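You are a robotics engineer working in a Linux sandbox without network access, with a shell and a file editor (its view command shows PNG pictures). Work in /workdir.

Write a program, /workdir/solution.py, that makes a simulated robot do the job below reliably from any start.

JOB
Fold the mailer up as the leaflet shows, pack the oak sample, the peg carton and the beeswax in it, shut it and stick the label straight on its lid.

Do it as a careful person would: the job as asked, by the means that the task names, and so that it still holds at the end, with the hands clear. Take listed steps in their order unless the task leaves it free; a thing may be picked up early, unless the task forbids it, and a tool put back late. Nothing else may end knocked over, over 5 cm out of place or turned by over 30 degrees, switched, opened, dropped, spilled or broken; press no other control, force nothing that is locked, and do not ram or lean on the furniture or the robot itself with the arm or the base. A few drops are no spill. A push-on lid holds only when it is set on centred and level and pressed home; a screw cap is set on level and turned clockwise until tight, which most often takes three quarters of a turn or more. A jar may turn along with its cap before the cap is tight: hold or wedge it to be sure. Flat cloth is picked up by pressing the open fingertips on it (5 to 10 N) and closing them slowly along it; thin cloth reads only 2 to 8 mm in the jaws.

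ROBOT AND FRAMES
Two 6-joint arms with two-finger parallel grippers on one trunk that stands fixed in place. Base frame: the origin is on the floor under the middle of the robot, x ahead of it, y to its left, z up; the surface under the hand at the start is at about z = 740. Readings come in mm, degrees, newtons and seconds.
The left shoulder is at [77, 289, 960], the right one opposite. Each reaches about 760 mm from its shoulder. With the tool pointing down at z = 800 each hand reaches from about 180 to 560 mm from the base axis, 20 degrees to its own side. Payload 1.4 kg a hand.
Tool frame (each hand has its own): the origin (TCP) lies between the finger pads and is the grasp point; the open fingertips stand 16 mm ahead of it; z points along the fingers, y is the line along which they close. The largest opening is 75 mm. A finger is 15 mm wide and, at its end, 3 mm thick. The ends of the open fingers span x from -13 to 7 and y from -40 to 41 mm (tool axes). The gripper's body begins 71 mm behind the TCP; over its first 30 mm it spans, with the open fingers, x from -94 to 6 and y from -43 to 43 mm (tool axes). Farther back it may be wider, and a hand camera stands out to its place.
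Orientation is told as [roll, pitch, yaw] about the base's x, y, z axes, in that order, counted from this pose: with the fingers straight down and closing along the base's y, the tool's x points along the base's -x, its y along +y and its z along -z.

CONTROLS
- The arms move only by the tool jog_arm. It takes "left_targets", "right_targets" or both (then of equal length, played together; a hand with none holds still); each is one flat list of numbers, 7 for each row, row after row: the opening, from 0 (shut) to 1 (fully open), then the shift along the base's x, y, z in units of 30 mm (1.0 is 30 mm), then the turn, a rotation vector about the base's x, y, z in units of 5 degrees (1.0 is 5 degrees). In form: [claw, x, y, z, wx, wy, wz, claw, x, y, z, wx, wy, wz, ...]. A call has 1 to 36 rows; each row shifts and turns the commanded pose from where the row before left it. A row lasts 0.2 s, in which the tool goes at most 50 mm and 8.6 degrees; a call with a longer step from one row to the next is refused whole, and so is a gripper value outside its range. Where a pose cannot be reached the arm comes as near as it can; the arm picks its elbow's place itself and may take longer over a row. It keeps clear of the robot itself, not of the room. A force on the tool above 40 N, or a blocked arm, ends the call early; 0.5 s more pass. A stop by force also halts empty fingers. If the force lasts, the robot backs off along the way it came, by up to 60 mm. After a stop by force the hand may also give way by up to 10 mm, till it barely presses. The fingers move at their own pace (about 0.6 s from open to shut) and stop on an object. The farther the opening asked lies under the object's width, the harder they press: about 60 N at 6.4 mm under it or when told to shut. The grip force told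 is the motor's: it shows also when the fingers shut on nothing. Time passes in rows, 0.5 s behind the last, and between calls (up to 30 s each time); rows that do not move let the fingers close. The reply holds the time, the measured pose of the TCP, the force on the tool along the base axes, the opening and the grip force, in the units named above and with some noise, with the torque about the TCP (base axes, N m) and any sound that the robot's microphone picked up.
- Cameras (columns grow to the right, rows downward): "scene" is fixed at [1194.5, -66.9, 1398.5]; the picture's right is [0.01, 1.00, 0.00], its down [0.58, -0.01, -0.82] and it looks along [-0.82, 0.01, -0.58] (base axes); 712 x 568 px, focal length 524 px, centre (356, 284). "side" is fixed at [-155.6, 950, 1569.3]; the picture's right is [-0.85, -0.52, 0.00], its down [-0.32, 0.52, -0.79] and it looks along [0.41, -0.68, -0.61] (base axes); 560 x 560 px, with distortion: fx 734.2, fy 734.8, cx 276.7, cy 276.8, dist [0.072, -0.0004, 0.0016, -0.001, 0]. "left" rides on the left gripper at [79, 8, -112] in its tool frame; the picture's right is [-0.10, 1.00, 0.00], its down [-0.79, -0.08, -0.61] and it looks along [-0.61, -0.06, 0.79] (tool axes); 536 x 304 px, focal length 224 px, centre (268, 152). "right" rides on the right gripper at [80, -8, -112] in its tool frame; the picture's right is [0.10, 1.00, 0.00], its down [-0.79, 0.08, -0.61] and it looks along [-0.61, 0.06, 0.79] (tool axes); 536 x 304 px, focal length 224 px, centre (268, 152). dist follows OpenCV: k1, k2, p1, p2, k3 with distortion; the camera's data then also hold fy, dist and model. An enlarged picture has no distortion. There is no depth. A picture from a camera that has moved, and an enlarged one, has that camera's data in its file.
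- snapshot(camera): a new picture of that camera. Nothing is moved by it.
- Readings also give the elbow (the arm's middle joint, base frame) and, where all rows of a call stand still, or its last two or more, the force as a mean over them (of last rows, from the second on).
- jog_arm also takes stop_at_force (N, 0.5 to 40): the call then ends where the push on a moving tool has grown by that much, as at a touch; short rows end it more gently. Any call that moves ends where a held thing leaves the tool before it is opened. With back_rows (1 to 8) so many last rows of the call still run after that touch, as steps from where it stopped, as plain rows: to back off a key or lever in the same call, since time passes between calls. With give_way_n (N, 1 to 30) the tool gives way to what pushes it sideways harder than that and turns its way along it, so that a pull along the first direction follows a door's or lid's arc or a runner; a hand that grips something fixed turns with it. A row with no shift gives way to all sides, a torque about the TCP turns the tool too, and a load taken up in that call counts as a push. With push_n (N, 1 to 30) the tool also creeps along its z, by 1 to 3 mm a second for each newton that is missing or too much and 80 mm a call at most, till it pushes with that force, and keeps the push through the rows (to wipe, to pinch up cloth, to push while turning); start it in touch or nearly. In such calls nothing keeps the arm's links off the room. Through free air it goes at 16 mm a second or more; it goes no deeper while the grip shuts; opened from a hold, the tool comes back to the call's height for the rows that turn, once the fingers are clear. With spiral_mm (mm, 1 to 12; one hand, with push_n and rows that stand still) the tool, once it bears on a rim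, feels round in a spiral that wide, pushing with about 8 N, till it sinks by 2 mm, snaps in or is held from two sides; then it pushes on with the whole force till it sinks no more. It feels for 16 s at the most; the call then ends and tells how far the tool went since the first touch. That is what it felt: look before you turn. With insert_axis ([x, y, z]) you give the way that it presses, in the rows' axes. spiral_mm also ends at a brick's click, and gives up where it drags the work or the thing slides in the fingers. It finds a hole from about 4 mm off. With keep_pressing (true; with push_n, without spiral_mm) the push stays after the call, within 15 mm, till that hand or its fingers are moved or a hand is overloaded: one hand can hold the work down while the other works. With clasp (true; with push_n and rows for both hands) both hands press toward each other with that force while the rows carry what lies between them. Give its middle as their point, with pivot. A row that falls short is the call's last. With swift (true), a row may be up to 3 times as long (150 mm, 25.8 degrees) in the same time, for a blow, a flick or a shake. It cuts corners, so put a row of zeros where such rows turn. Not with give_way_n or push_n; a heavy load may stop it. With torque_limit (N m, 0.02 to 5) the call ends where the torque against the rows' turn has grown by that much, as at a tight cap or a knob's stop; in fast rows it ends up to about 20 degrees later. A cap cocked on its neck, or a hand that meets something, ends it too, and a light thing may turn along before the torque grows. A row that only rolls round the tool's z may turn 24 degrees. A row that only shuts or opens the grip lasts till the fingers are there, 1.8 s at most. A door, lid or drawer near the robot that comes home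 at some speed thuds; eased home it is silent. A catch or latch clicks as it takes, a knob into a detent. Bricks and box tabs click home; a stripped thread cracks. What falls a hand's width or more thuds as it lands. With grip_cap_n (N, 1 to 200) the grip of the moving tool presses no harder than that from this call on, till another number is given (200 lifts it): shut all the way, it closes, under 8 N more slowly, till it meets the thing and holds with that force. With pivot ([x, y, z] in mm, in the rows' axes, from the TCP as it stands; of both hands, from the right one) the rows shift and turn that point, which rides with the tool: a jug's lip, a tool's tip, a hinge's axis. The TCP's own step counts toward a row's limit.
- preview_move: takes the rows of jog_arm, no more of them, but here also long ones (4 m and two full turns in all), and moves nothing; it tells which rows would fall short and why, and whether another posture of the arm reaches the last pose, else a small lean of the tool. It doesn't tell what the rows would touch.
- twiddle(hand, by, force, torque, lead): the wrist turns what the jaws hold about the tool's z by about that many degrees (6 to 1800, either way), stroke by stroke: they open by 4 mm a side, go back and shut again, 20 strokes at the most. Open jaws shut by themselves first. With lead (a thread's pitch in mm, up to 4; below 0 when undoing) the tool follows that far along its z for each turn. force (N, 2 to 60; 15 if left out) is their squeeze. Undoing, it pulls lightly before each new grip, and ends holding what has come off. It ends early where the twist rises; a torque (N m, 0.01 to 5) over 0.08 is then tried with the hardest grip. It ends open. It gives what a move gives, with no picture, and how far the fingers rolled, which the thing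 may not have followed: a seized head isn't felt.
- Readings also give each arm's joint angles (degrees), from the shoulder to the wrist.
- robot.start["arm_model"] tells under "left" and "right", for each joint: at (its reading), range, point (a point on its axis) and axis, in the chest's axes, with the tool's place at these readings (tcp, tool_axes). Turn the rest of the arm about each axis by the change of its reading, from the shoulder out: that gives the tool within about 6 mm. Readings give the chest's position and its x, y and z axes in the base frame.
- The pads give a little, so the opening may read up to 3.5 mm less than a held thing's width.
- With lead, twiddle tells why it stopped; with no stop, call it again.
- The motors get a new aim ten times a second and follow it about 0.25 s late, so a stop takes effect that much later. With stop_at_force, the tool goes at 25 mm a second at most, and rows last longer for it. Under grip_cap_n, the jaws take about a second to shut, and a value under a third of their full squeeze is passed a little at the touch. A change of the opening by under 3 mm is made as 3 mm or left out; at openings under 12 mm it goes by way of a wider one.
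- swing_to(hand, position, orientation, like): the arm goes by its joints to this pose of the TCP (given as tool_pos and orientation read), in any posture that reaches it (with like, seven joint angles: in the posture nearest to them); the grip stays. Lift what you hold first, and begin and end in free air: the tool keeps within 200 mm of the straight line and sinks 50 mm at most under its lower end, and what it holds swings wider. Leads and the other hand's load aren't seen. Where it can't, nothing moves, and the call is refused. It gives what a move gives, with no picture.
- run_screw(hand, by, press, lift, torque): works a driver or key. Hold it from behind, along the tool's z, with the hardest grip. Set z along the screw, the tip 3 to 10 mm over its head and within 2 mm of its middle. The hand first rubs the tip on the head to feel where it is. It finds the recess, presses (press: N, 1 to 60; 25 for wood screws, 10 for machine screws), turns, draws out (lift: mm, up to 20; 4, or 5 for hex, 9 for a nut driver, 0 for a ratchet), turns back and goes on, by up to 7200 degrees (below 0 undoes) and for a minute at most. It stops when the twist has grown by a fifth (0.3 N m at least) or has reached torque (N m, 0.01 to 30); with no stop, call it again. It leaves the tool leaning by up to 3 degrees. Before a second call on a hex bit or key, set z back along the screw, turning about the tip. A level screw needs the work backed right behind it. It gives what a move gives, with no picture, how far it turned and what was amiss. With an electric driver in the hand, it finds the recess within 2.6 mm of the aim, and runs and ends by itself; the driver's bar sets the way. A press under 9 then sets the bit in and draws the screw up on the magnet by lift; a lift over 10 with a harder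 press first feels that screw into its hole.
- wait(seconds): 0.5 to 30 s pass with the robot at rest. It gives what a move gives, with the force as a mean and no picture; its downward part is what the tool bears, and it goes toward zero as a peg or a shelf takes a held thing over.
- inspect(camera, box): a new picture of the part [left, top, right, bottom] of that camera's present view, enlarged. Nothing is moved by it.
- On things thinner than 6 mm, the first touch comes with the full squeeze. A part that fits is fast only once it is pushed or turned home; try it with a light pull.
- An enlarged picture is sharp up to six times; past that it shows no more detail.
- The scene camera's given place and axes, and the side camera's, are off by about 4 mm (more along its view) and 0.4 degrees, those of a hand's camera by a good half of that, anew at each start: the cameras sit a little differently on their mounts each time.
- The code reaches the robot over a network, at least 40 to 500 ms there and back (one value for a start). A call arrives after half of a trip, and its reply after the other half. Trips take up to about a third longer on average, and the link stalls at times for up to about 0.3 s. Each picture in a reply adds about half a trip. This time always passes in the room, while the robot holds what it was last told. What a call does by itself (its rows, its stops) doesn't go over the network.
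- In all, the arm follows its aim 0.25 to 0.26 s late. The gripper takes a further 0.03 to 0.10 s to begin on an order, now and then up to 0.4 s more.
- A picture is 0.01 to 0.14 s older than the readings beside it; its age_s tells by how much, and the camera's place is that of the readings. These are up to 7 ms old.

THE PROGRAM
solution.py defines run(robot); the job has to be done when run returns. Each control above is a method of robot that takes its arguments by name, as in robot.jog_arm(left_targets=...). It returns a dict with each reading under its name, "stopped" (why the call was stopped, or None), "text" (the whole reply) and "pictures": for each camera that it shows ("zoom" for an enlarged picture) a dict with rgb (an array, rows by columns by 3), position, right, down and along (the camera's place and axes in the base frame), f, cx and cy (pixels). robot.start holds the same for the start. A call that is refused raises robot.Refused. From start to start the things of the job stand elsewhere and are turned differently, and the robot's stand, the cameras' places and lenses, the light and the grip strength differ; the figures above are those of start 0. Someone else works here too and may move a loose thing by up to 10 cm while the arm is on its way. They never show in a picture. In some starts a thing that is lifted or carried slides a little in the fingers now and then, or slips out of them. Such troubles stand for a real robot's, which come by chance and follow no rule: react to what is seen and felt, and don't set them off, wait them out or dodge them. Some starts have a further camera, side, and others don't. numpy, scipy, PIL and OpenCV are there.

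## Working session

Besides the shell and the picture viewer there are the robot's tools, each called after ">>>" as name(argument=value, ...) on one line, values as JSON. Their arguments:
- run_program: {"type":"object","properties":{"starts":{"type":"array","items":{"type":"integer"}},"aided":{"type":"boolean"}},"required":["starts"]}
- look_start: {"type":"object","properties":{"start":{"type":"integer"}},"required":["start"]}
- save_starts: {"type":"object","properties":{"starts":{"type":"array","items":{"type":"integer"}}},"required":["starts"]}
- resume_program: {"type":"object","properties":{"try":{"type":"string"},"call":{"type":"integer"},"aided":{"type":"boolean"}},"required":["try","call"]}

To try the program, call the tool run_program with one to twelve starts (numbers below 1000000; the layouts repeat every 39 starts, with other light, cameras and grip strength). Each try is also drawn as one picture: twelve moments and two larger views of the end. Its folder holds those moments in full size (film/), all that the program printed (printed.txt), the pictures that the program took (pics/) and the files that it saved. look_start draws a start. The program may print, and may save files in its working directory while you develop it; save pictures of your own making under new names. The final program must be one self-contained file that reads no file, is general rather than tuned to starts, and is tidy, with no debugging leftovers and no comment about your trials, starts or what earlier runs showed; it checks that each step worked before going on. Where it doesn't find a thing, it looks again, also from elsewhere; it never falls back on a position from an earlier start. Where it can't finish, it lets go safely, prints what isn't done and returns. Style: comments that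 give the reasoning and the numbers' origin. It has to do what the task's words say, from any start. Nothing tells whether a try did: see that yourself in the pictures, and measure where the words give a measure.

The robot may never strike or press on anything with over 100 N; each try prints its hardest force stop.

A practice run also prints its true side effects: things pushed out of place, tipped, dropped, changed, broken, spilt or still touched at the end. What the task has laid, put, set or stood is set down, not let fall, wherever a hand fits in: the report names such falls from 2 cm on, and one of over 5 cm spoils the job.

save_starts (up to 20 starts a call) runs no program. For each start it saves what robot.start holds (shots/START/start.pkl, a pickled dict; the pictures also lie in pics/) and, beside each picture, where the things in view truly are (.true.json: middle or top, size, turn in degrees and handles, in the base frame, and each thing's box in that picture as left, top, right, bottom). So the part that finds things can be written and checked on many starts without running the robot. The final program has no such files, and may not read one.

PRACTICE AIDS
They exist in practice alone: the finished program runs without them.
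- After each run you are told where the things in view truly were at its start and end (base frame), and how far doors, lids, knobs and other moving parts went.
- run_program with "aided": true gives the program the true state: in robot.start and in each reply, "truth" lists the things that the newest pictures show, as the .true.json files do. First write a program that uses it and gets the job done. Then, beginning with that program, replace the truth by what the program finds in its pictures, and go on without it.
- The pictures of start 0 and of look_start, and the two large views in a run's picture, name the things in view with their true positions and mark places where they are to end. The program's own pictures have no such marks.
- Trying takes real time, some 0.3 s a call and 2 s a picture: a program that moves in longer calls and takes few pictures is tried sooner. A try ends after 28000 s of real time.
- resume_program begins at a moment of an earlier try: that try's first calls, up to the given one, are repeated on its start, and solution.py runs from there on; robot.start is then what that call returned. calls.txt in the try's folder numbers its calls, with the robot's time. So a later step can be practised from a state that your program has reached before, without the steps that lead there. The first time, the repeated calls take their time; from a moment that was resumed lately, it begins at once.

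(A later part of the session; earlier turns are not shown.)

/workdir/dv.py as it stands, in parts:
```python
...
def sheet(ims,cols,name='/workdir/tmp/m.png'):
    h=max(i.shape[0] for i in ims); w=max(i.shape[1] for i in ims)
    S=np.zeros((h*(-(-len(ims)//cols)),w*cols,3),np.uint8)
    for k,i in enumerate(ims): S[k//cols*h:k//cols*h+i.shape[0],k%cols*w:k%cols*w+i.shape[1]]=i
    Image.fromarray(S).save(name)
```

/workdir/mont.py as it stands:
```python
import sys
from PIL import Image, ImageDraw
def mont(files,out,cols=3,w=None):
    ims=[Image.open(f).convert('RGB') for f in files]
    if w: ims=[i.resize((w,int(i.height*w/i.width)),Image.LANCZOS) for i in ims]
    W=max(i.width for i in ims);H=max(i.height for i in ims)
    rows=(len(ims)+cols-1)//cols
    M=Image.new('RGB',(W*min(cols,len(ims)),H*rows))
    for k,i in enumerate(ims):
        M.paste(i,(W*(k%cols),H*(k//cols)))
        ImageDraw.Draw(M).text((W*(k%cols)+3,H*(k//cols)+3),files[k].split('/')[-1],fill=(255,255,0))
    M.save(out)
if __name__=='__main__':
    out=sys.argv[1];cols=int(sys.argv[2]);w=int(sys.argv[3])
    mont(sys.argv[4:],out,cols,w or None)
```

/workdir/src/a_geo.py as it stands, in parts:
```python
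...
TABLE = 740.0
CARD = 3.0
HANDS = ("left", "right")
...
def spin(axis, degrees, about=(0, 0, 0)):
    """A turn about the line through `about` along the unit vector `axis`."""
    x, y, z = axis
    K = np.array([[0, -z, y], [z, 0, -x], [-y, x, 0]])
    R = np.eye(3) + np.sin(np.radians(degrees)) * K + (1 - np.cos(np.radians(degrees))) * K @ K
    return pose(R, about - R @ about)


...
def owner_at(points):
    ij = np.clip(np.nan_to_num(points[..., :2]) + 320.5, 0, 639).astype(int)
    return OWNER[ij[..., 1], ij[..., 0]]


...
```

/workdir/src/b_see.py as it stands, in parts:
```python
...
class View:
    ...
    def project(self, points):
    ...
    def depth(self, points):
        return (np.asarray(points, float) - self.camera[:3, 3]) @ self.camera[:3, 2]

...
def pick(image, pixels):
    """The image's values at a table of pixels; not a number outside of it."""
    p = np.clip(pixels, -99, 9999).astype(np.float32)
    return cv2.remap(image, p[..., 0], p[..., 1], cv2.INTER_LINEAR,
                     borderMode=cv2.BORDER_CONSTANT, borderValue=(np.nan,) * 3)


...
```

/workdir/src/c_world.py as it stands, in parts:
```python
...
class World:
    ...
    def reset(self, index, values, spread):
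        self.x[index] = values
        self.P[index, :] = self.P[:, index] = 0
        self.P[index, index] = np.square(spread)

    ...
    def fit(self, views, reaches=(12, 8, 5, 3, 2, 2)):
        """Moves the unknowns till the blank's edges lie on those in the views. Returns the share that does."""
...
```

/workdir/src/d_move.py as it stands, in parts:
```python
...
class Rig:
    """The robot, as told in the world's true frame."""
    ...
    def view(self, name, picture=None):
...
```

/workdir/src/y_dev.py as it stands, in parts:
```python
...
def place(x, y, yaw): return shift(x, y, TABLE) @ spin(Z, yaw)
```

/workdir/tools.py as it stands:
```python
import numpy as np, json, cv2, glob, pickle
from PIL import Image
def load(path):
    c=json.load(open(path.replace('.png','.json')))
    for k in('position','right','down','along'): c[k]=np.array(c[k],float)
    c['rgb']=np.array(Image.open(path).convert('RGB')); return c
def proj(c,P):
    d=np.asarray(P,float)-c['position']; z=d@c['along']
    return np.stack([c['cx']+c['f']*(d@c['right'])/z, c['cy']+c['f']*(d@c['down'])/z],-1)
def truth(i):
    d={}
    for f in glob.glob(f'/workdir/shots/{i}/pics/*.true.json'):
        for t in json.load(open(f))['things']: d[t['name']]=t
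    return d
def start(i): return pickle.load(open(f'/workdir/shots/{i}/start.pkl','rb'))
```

View /workdir/tmp/layouts.png

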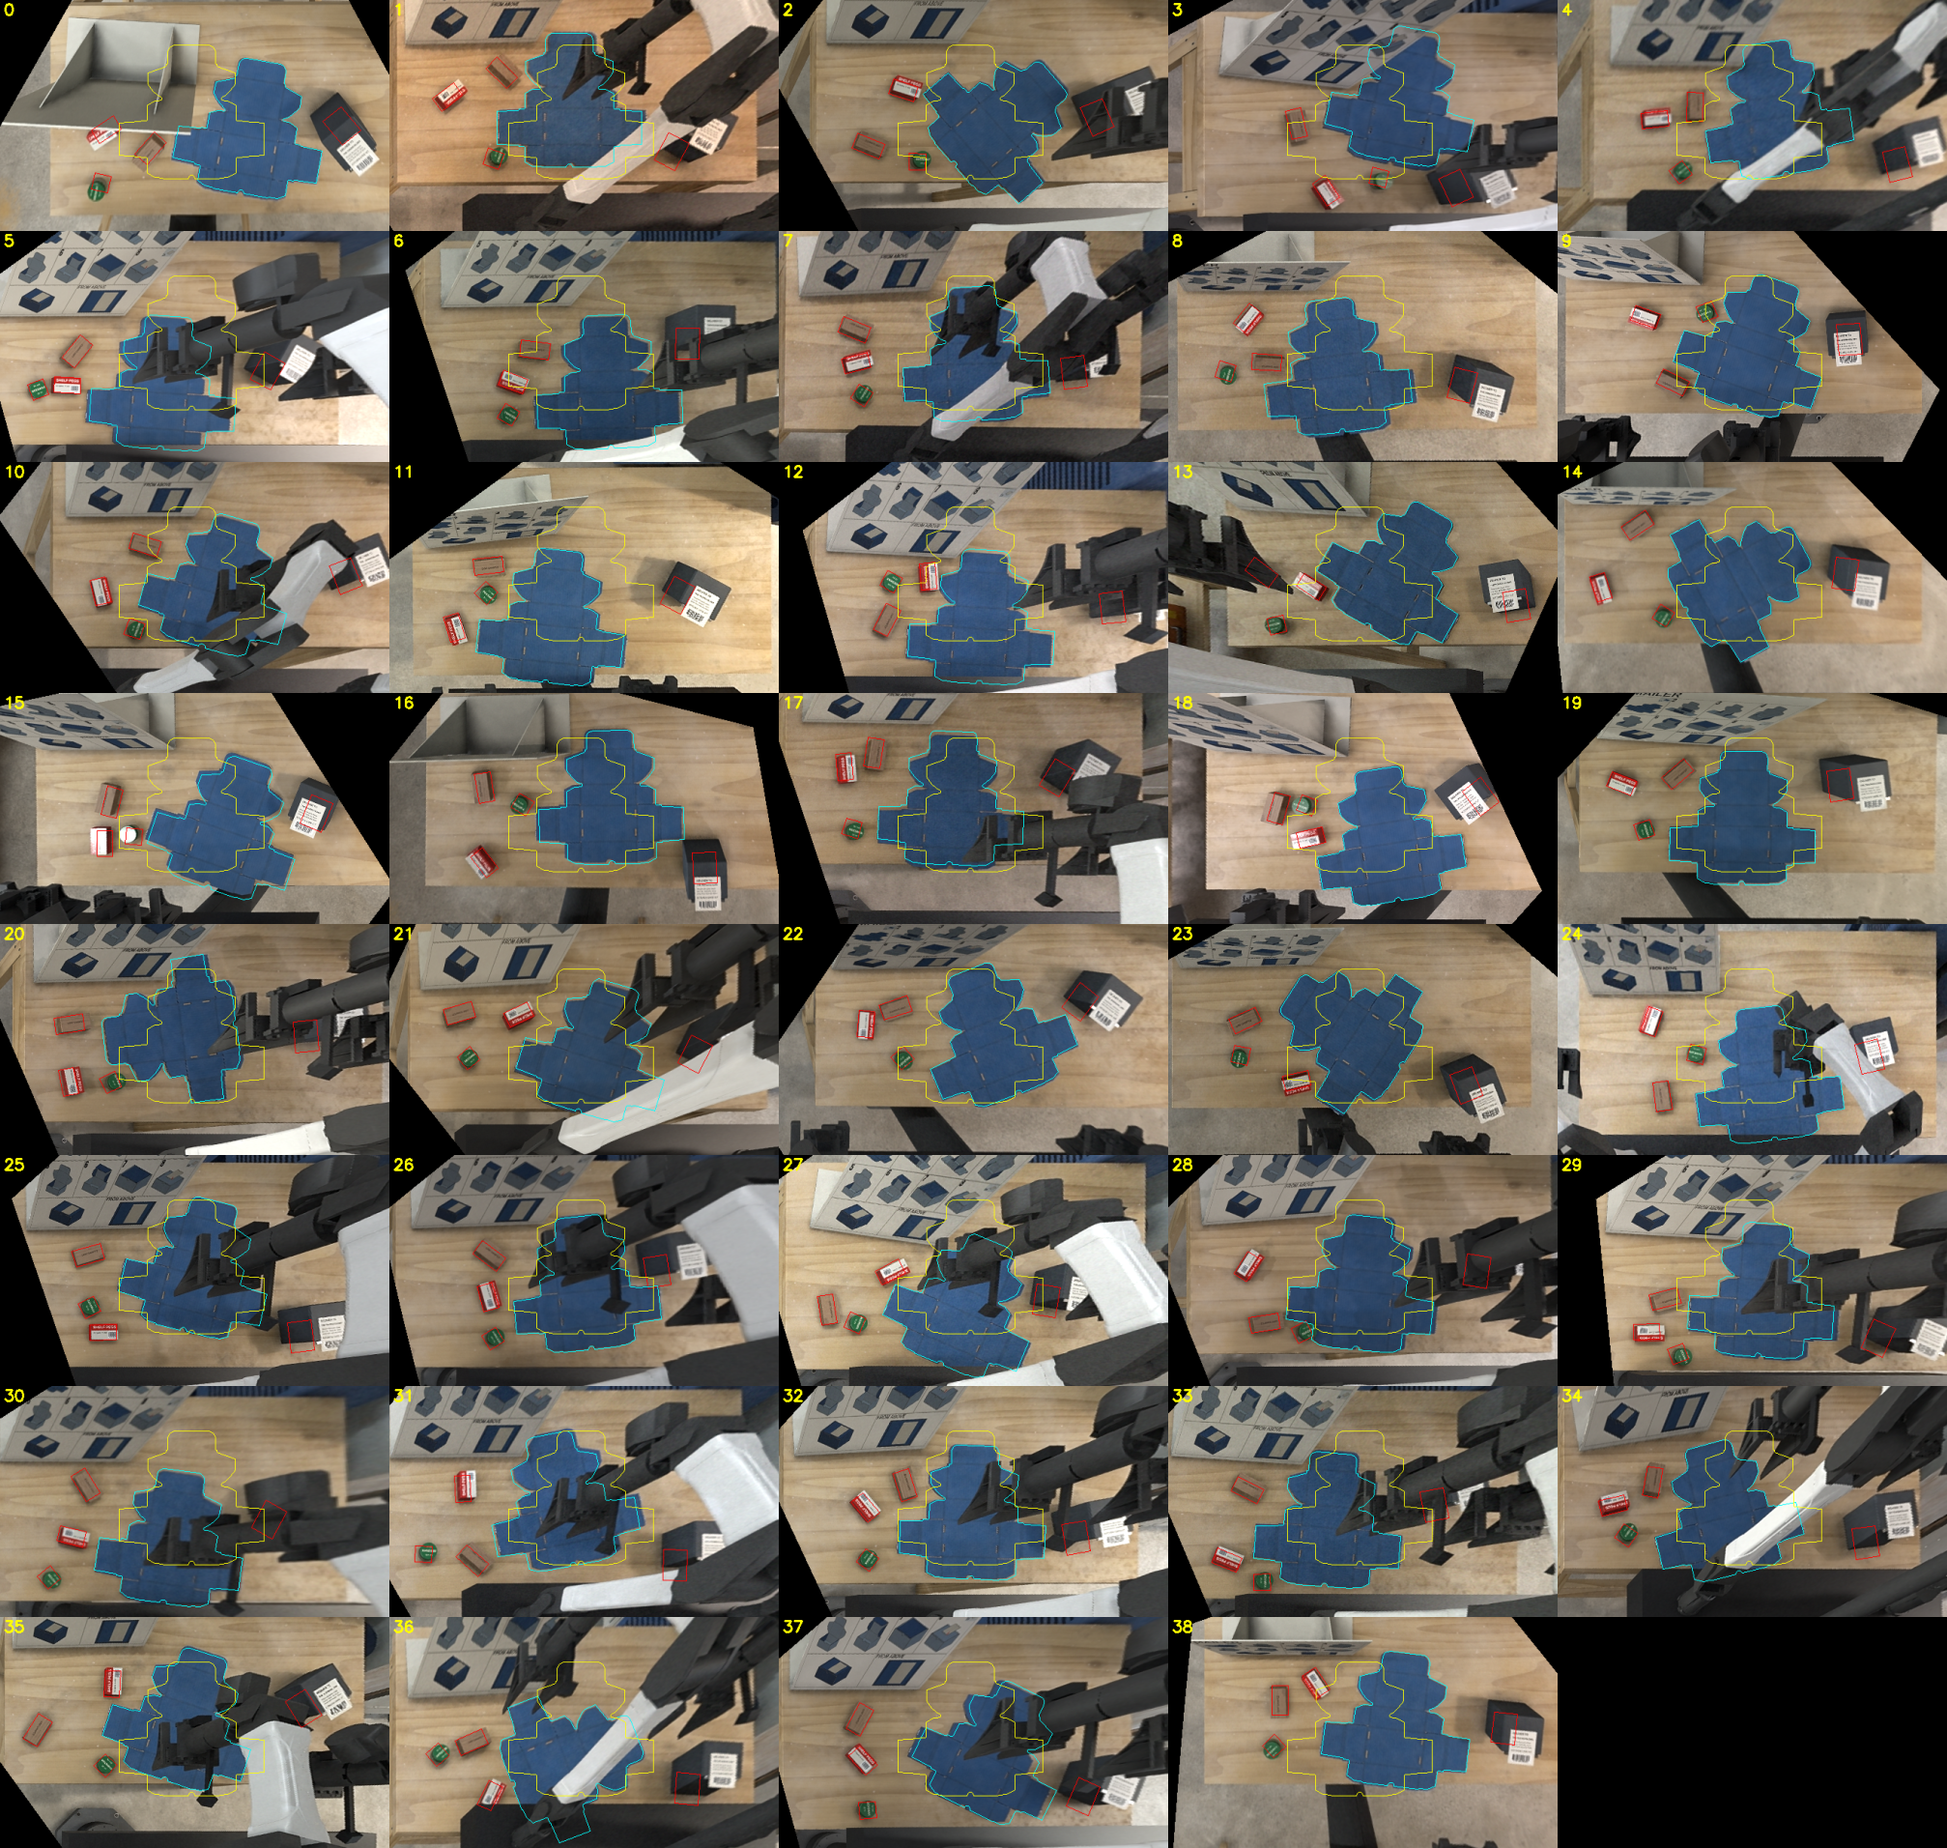

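```bash
cd /workdir; ls old; grep -n "def slide" -r old runs/*/solution.py 2>/dev/null | head; ls runs | sed 's/_start.*//' | uniq -c | awk '{printf "%s(%s) ",$2,$1}'; ls runs/027_*; for r in runs/02[6-9]_*; do echo $r; grep -i -E "slid|drag" $r/log.txt | head -4 | cut -c1-200; done
```

```text
dev.py
e1.py
e2.py
e3.py
exp021.py
exp_hinge.py
fit0.py
g_fold_030.py
g_fold_031.py
g_fold_032.py
geo.py
kin.py
stages027.py
t1.py
t2.py
t3.py
t4.py
runs/027_start28/solution.py:853:    def slide(self, hand, goal):
runs/027_start7/solution.py:853:    def slide(self, hand, goal):
runs/028_start7/solution.py:853:    def slide(self, hand, goal):
runs/029_start7/solution.py:853:    def slide(self, hand, goal):
003(1) 004(1) 005(1) 006(1) 007(1) 008(1) 009(2) 010(3) 011(3) 012(4) 013(3) 014(2) 015(2) 016(1) 017(2) 018(2) 019(3) 020(2) 021(2) 022(2) 023(2) 024(3) 025(2) 026(2) 027(2) 028(1) 029(1) 030(2) 031(2) 032(1) 033(1) 034(1) 035(1) 036(1) 037(1) 038(3) 039(1) 040(1) 041(2) 042(1) 043(1) 044(1) 045(1) 046(1) 047(1) 048(1) 049(1) 050(1) 051(1) 052(1) 053(1) 054(1) 055(1) runs/027_start28:
calls.txt
film
film.png
log.pkl
log.txt
pics
printed.txt
solution.py

runs/027_start7:
calls.txt
film
film.png
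log.pkl
log.txt
pics
printed.txt
solution.py
runs/026_start15
runs/026_start54
runs/027_start28
17 t=17 slid [-6.7 -6.3  0.   0.   0.  -0.8]: l [ 20 -33   9] err[-7  4  2] w75 M=338,-5,741,-96,0 
18 t=18 slid [-2.  -3.1  0.   0.   0.  -0.2]: l [ 24 -38  10] err[-10   5   2] w75 M=335,-7,742,-96,0 
runs/027_start7
17 t=16 slid [-14.1   5.1   0.    0.    0.   -0.8]: l [  4 -47   8] err[ 3 12  1] w75 M=348,-19,742,-89,0 
18 t=16 slid [0.8 0.3 0.  0.  0.  0.3]: l [ -2 -62   8] err[ 3 11  0] w75 M=341,-16,742,-89,0 
runs/028_start7
runs/029_start7
```

```bash
cd /workdir; sed -n 853,880p runs/029_start7/solution.py; for r in runs/027_start7 runs/027_start28 runs/028_start7 runs/029_start7; do echo $r; head -24 $r/log.txt | cut -c1-170; done
```

```text
    def slide(self, hand, goal):
        """Drags the mailer by its floor; the fingertips grip card better than the table does."""
        self.hold(hand, (0, -8), (20, -10), OPEN, 6, -20)
        arm = self.arms[hand]
        grip = inverse(self.world.floor()) @ arm.tool()
        pressing = arm.aim.moved(inverse(self.world.floor()))
        command = goal
        for _ in range(3):
            self.push(110, 1, **{hand: [pressing.moved(command)]})
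            reached = arm.tool() @ inverse(grip)
            x, y, yaw = *apply(arm.tool(), pressing.at)[:2], np.degrees(np.arctan2(reached[1, 0], reached[0, 0]))
            reached = shift(x, y, TABLE) @ spin(Z, yaw) @ shift(*-apply(grip, pressing.at)[:2])
            miss = between(reached, goal) * (1, 1, 0, 0, 0, 1)
            self.show(f"slid {miss}", hand)
            if np.linalg.norm(miss[:2]) < 6 and abs(miss[5]) < 2.5:
                break
            command = nudge(miss, command[:3, 3]) @ command
        self.world.reset(self.world.at["mailer"], [*reached[:2, 3], yaw], [6, 6, 2])
        self.push(110, **{hand: [pressing.moved(self.world.floor())]})
        self.let_go(hand)
        self.survey(20)

    def raise_back(self, hand):
        """Lifts the flat lid by a wing's edge, and so creases the back wall.

        A fingertip on the table meets only the 3 mm of the edge, and soon jumps over it. So one finger lifts the
        edge by a little while the hand rolls, and the other, whose tip is then well below the card, takes over."""
        width = 36
runs/027_start7
== cal done at call 14 t=11
17 t=16 slid [-14.1   5.1   0.    0.    0.   -0.8]: l [  4 -47   8] err[ 3 12  1] w75 M=348,-19,742,-89,0 
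18 t=16 slid [0.8 0.3 0.  0.  0.  0.3]: l [ -2 -62   8] err[ 3 11  0] w75 M=341,-16,742,-89,0 
   look 23 551/658 [341.2 -17.  -88.7]  | M=341,-17,742,-89,0 
== p1 done at call 24 t=22
   27 ["right hand out of reach, approached as far as the arm can: row 15 (row 15: the arm can't take that pose from this posture; short by 3.0 mm and 1.0 degrees)"]
runs/027_start28
== cal done at call 14 t=12
17 t=17 slid [-6.7 -6.3  0.   0.   0.  -0.8]: l [ 20 -33   9] err[-7  4  2] w75 M=338,-5,741,-96,0 
18 t=18 slid [-2.  -3.1  0.   0.   0.  -0.2]: l [ 24 -38  10] err[-10   5   2] w75 M=335,-7,742,-96,0 
   look 23 467/640 [335.4  -7.1 -96. ]  | M=335,-7,741,-96,0 
== p1 done at call 24 t=24
   look 32 85/212 [335.4  -7.  -95.9]  | M=335,-7,741,-96,0 
34 t=38 edge: r [133 215   0] err[ 1 -3  0] w36 M=335,-7,741,-96,0 
35 t=42 first: r [134 212  13] err[ 2 -5 -3] w36 M=335,-7,741,-96,0 rlw=6 bw=2 li=2
   36 ["right hand out of reach, approached as far as the arm can: row 2 (row 2: the arm can't take that pose from this posture; short by 3.0 mm and 2.0 degrees)"]
runs/028_start7
resumed /workdir/ckpt/7_cal_10.8.pkl 10.8
20 6 40: 18/33,0/-0  6/13,0/1  4/8,0/2  1/7,0/-3  2/10,0/-14  0/8,0/13  
20 12 40: 16/27,1/-1  0/6,0/1  0/5,0/2  0/5,0/-2  0/9,0/-13  0/8,0/13  
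20 12 120: 14/29,1/-0  1/6,0/0  0/4,0/3  0/4,0/-3  0/9,0/-13  0/8,0/13  
   50 ['left hand out of reach, approached as far as the arm can: row 1 (row 1: the arm would meet the other arm; short by 6.0 mm and 1.0 degrees)']
runs/029_start7
resumed /workdir/ckpt/7_cal_10.8.pkl 10.8
0 75 5: 14/26,1/-0  20/34,-2/0  13/24,1/1  12/25,-1/-1  0/5,0/-14  
-10 75 5: 16/31,0/-0  25/40,-1/0  15/29,1/1  18/32,-2/-0  1/9,0/-15  
0 0 5: 14/28,1/-0  17/26,-1/0  15/22,1/1  14/26,-1/-1  0/3,0/-14  
0 75 3: 11/33,0/0  20/44,-1/-0  13/33,1/0  15/39,-1/-0  2/3,-1/-14  
push (190, 56): [-12.   6.  -5.] hand [-31.9   2.3] z=1.8 | [-10.   3.  -4.] hand [-25.4  -0.9] z=1.7 | 
push (190, -56): [13.  0.  4.] hand [ 38.  -11.2] z=1.0 | [16.  2.  5.] hand [30.9 -2.4] z=1.5 | 
push (235, 0): [ 6. 27. -1.] hand [ 0.  36.3] z=1.2 | [ 6. 26. -1.] hand [ 2.  25.8] z=1.0 | 
== t done at call 73 t=105
```

```bash
cd /workdir; cat dv.py; cat > t27.py <<'E'
from dv import *
from tools import *
A=np.array([[*start(i)['left_tool_pos'],*start(i)['left_orientation'],*start(i)['right_tool_pos'],*start(i)['right_orientation'],*start(i)['pictures']['scene']['position'],start(i)['pictures']['scene']['f']] for i in range(39)])
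np.set_printoptions(precision=0,suppress=True,linewidth=200)
print(A.min(0)); print(A.max(0)); print(A[:,12:].round().astype(int).tolist())
E
python3 t27.py; python3 mont.py tmp/m.png 4 480 shots/{3,5,6,11,16,27}/pics/000_{left,right}.png
```

```text
import sys,pickle,glob,json,time
from PIL import Image
for f in sorted(glob.glob('/workdir/src/[a-x]_*.py')): exec(compile(open(f).read(),f,'exec'))
np.set_printoptions(precision=2,suppress=True,linewidth=200)
from tools import truth,start
def draw(w,v,reach=2,k=1.5):
    e,J,m,f=w.misses(v,reach)
    im=cv2.resize(v.rgb.clip(0,255).astype(np.uint8),None,fx=k,fy=k,interpolation=cv2.INTER_CUBIC)
    for p,ok,b,mm in zip(e.pixels,f,e.bare,m):
        cv2.circle(im,tuple(np.round(((p+.5)*k-.5)*8).astype(int)),10,((0,255,0) if b else (0,255,255)) if ok and abs(mm)<1.2 else (255,0,0),-1,cv2.LINE_AA,3)
    return im
def sheet(ims,cols,name='/workdir/tmp/m.png'):
    h=max(i.shape[0] for i in ims); w=max(i.shape[1] for i in ims)
    S=np.zeros((h*(-(-len(ims)//cols)),w*cols,3),np.uint8)
    for k,i in enumerate(ims): S[k//cols*h:k//cols*h+i.shape[0],k%cols*w:k%cols*w+i.shape[1]]=i
    Image.fromarray(S).save(name)
[ 220.   56.  955.   -1.   -2.   -1.  257. -466.  950.   -1.   -1.   -0. -612. -873. 1375.  518.]
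[ 375.  602. 1027.    2.    1.    0.  350.   16. 1028.    1.    1.    0. 1194. 1284. 1994.  780.]
[[1194, -67, 1398, 524], [-368, 1284, 1900, 780], [108, 794, 1417, 661], [213, 832, 1375, 780], [133, 1002, 1679, 780], [180, 915, 1493, 680], [58, 1013, 1699, 780], [-432, 1143, 1994, 780], [956, 435, 1638, 520], [839, -393, 1676, 584], [-65, 764, 1867, 780], [840, 389, 1627, 522], [159, 772, 1459, 674], [72, -873, 1406, 644], [129, -665, 1509, 650], [741, -642, 1588, 637], [1153, -178, 1542, 584], [221, 1079, 1749, 780], [703, -733, 1424, 643], [822, 669, 1499, 519], [105, 1111, 1643, 780], [-51, 732, 1399, 582], [830, 614, 1576, 540], [961, 432, 1676, 530], [968, -112, 1661, 518], [160, 760, 1547, 614], [898, -295, 1564, 583], [103, 1080, 1708, 780], [135, 791, 1484, 624], [244, 826, 1426, 579], [1101, 176, 1513, 531], [-153, 1055, 1703, 752], [107, 842, 1470, 642], [92, 863, 1542, 605], [-612, 1153, 1820, 780], [240, 709, 1664, 520], [-579, 1209, 1845, 780], [154, 910, 1432, 583], [264, 637, 1600, 661]]
```

View /workdir/tmp/m.png

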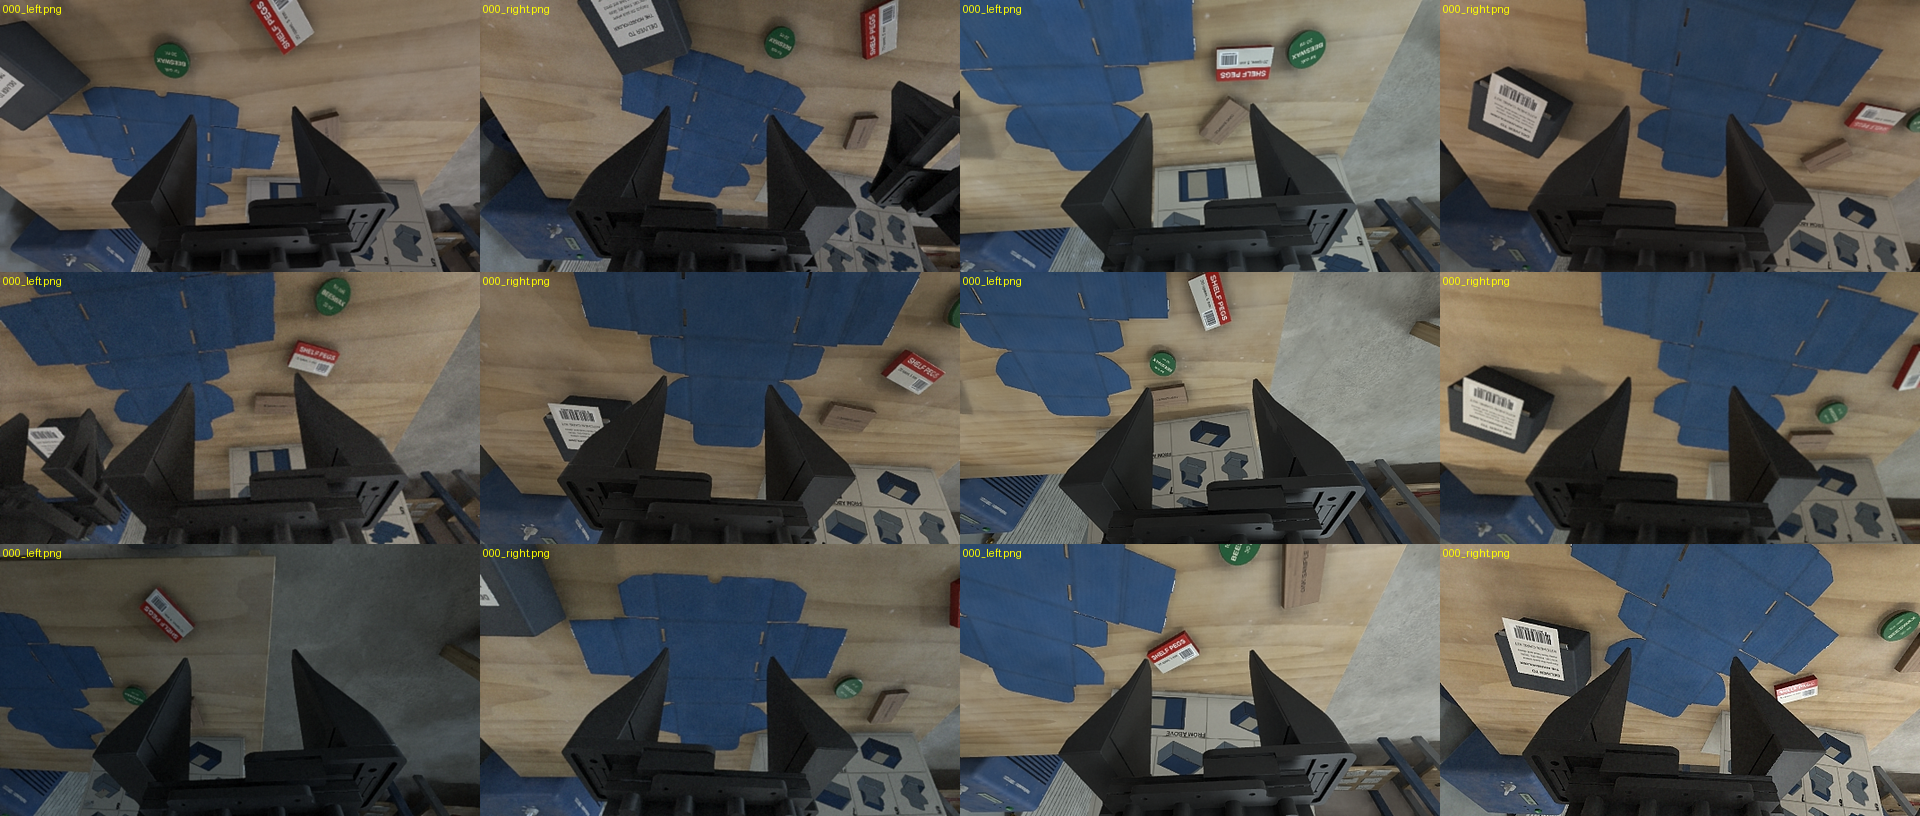

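```bash
cd /workdir; cat > t28.py <<'E'
from dv import *
class R:
    def __init__(s,i): s.start=start(i)
CELL=6.
def from_above(view,image,z,xs,ys,scale=1):
    P=np.stack(np.broadcast_arrays(xs[:,None],ys[None],z),-1); p=view.project(P); p[view.depth(P)<30]=-9
    return pick(image,p)
def seek_blank(views):
    xs,ys=np.arange(-150,950,CELL),np.arange(-650,650,CELL); votes=0
    for v in views:
        r,_,b=np.moveaxis(from_above(v,v.rgb,TABLE+CARD,xs,ys),2,0); free=from_above(v,v.hidden,TABLE,xs,ys)==0
        votes=votes+((b>1.45*r+3)*1.-(r>1.2*b+3))*free
    votes=np.tanh(votes).astype(np.float32); g=np.arange(-57,58)*CELL; best=[]
    for yaw in range(-180,180,4):
        inside=(owner_at(np.stack(np.broadcast_arrays(g[:,None],g[None]),-1)@spin(Z,yaw)[:2,:2])>0).astype(np.float32)
        T=2*inside-cv2.dilate(inside,np.ones((9,9)))
        _,top,_,(j,i)=cv2.minMaxLoc(cv2.matchTemplate(votes,T,cv2.TM_CCORR)); best.append((top/np.abs(T).sum(),xs[i+57],ys[j+57],yaw))
    return max(best)
if __name__=='__main__':
  for i in range(39):
    t0=time.time(); r=Rig(R(i)); w=r.world; V={k:r.view(k,p) for k,p in r.robot.start['pictures'].items()}; m=truth(i)['mailer']; T=np.array([*m['centre'][:2],m['yaw']])
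    s,*lie=seek_blank(V.values()); w.reset(w.at['mailer'],lie,(25,25,8)); e0=lie-T
    out=[w.fit([V[k] for k in V if k not in HANDS],(30,30,20,20,12,8,5,3,2,2))]; e1=w.x[w.at['mailer']]-T
    for h in HANDS: out.append(w.fit([V[h]],(30,30,20,20,12,8,5,3,2,2)))
    print(i,'%.2f'%s,e0,e1.round(1),(w.x[w.at['mailer']]-T).round(1),['%.2f/%d'%(a/max(b,1),b) for a,b in out],'%.1f'%(time.time()-t0))
E
python3 t28.py
```

```text
0 0.87 [-3. -1.  0.] [4.8 3.7 0.1] [5.2 3.4 0.1] ['0.74/789', '0.88/201', '0.91/244'] 0.5
1 0.81 [ 1. -4. -2.] [ 6.2 -8.7 -0.6] [ 6.3 -7.4 -0.6] ['0.68/705', '0.91/337', '0.82/203'] 0.5
2 0.87 [ 0.  3. -1.] [ 4.1 -4.1  0.5] [ 4.5 -3.5  0.5] ['0.77/928', '0.87/344', '0.90/256'] 0.5
3 0.84 [-6.  7.  1.] [-3.8  6.1 -0.2] [-2.   5.3 -0.2] ['0.71/828', '0.89/288', '0.82/325'] 0.5
4 0.80 [-4.  8.  1.] [-0.2  3.1 -0.5] [ 1.8  3.3 -0.5] ['0.70/725', '0.89/358', '0.90/316'] 0.5
5 0.87 [-1. 13. -2.] [-1.6  2.9  0.4] [-2.2  3.   0.4] ['0.69/800', '0.93/166', '0.91/279'] 0.5
6 0.85 [-4.  2.  0.] [-0.3  1.3 -0.4] [-1.5  1.6 -0.5] ['0.71/846', '0.89/269', '0.90/230'] 0.5
7 0.85 [ 0.  6. -1.] [-3.7  4.3 -0.7] [-3.1  4.1 -0.7] ['0.77/765', '0.91/216', '0.90/321'] 0.5
8 0.89 [-2. -6.  0.] [-2.6 -4.6  0.7] [-0.2 -3.4  0.6] ['0.79/854', '0.85/198', '0.85/296'] 0.5
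9 0.89 [-1. -2.  1.] [-1.6  1.1  0.1] [-2.1  0.6  0.1] ['0.68/862', '0.85/256', '0.84/347'] 0.5
10 0.83 [-8.  6. -2.] [-1.3  2.5  0. ] [-0.4  2.2  0.1] ['0.69/807', '0.84/366', '0.84/262'] 0.5
11 0.85 [ 1. -7.  0.] [-4.8  2.8 -0.1] [-2.8  2.9 -0. ] ['0.54/838', '0.92/236', '0.91/272'] 0.5
12 0.86 [-3.  3. -3.] [-0.2 -2.6 -0.4] [ 0.2 -2.  -0.4] ['0.78/859', '0.90/239', '0.94/250'] 0.5
13 0.90 [ 4. -3.  0.] [ 0.4  1.4 -0.3] [ 1.2  0.5 -0.2] ['0.80/815', '0.85/334', '0.87/290'] 0.5
14 0.82 [ 5.  4. -1.] [-2.  -0.  -0.2] [-2.3 -0.9 -0.2] ['0.82/834', '0.85/345', '0.82/254'] 0.5
15 0.84 [10.  3.  1.] [ 2.1  1.6 -0.2] [ 2.4  1.3 -0.2] ['0.74/807', '0.91/260', '0.89/290'] 0.5
16 0.88 [2. 7. 1.] [-0.1  3.6 -0.1] [-1.1  3.1 -0.1] ['0.86/796', '0.89/254', '0.86/257'] 0.5
17 0.86 [-14.   0.   0.] [-3.9 -3.  -0. ] [ 0.6 -2.5  0.1] ['0.80/711', '0.83/378', '0.84/295'] 0.5
18 0.86 [3. 6. 1.] [ 3.5 -4.8 -0. ] [ 3.  -4.2 -0. ] ['0.75/881', '0.86/202', '0.89/275'] 0.5
19 0.79 [ 3.  6. -1.] [-3.9 -0.9  0.3] [-2.8 -0.8  0.3] ['0.60/766', '0.82/258', '0.73/323'] 0.5
20 0.89 [-1. -8.  0.] [-1.  -1.7 -0.1] [-1.  -0.9 -0.1] ['0.80/875', '0.92/328', '0.85/332'] 0.5
21 0.86 [ 2.  3. -1.] [0.7 2.  0.1] [0.1 1.7 0.1] ['0.64/828', '0.79/340', '0.83/275'] 0.5
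22 0.90 [ 0. -1.  0.] [-1.8  0.5  0.1] [-0.8  0.7  0.1] ['0.84/835', '0.89/176', '0.89/318'] 0.5
23 0.88 [-1.  0.  1.] [ 5.  -4.  -0.1] [ 4.7 -3.6 -0.1] ['0.78/753', '0.92/328', '0.88/328'] 0.5
24 0.85 [-1.  0. -1.] [-3.2 -0.5 -0.5] [-3.3  0.1 -0.5] ['0.75/753', '0.89/263', '0.94/240'] 0.5
25 0.87 [-3.  2.  0.] [ 0.8  1.3 -0.2] [ 1.   1.4 -0.2] ['0.69/788', '0.91/300', '0.88/201'] 0.5
26 0.89 [ 0. -5.  0.] [-1.1 -1.  -0.2] [-2.3 -0.8 -0.2] ['0.84/748', '0.91/173', '0.86/283'] 0.5
27 0.86 [-3.  4.  1.] [-3.7  3.8 -0.5] [-2.3  3.3 -0.4] ['0.71/775', '0.90/213', '0.91/274'] 0.5
28 0.92 [ 1. -2.  0.] [-0.8  2.2  0.2] [-0.4  1.4  0.2] ['0.83/828', '0.85/382', '0.86/326'] 0.4
29 0.85 [-7. -6.  2.] [-2.   2.6  0.1] [2.2 1.8 0.2] ['0.84/795', '0.89/205', '0.89/260'] 0.4
30 0.83 [2. 8. 2.] [-2.6 -0.2 -0. ] [-4.  -0.2 -0.1] ['0.70/796', '0.88/205', '0.92/265'] 0.5
31 0.85 [ 2. -2. -1.] [4.8 1.2 0.6] [4.3 0.5 0.5] ['0.86/822', '0.88/330', '0.89/185'] 0.5
32 0.90 [ 1. 11.  0.] [-4.6  3.4  0.3] [-3.4  3.3  0.3] ['0.87/795', '0.91/214', '0.89/300'] 0.4
33 0.90 [ 1.  0. -2.] [ 0.1  5.9 -0.5] [-0.6  5.3 -0.5] ['0.87/724', '0.90/306', '0.90/334'] 0.5
34 0.90 [0. 1. 0.] [ 3.5  2.7 -0.3] [ 3.9  2.3 -0.2] ['0.74/813', '0.84/370', '0.78/358'] 0.5
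35 0.91 [1. 4. 0.] [ 0.9  6.7 -0.2] [ 1.   4.4 -0.1] ['0.73/836', '0.91/341', '0.91/246'] 0.5
36 0.84 [ 3.  2. -1.] [-0.1 -1.  -0.1] [-0.8 -0.9 -0.1] ['0.69/858', '0.92/170', '0.96/268'] 0.5
37 0.87 [-1. 13.  0.] [1.7 0.8 0.5] [2.1 0.6 0.5] ['0.88/786', '0.87/202', '0.92/282'] 0.5
38 0.92 [-4.  6.  1.] [-0.7  5.   0.3] [0.4 4.2 0.4] ['0.81/878', '0.85/213', '0.84/347'] 0.5
```

```bash
cd /workdir; cat > t29.py <<'E'
from t28 import *
import os
def rig(i):
    r=Rig(R(i)); w=r.world; V={k:r.view(k,p) for k,p in r.robot.start['pictures'].items()}; m=truth(i)['mailer']
    w.reset(w.at['mailer'],[*m['centre'][:2],m['yaw']],(1,1,.5))
    for k in V: w.fit([V[k]],(30,30,20,20,12,8,5,3,2,2))
    for v in V.values(): w.place(v)
    return r,V
if __name__=='__main__':
  ims=[]; xs,ys=np.arange(800,150,-2.),np.arange(650,-100,-2.)
  for i,k in ((3,'left'),(11,'left'),(16,'left'),(15,'scene'),(18,'left'),(1,'scene')):
    r,V=rig(i); v=V[k]; A=np.nan_to_num(from_above(v,v.rgb,750,xs,ys))+2; L=np.log(cv2.GaussianBlur(A,(0,0),1))
    g=lambda x:np.repeat(np.clip(x*255,0,255).astype(np.uint8)[...,None],3,2)
    ims+=[A.clip(0,255).astype(np.uint8),g((L[...,0]-L[...,1])/.5),g((L[...,1]-L[...,2])/.5)]
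  sheet(ims,6)
E
python3 t29.py
```

```text
(no output)
```

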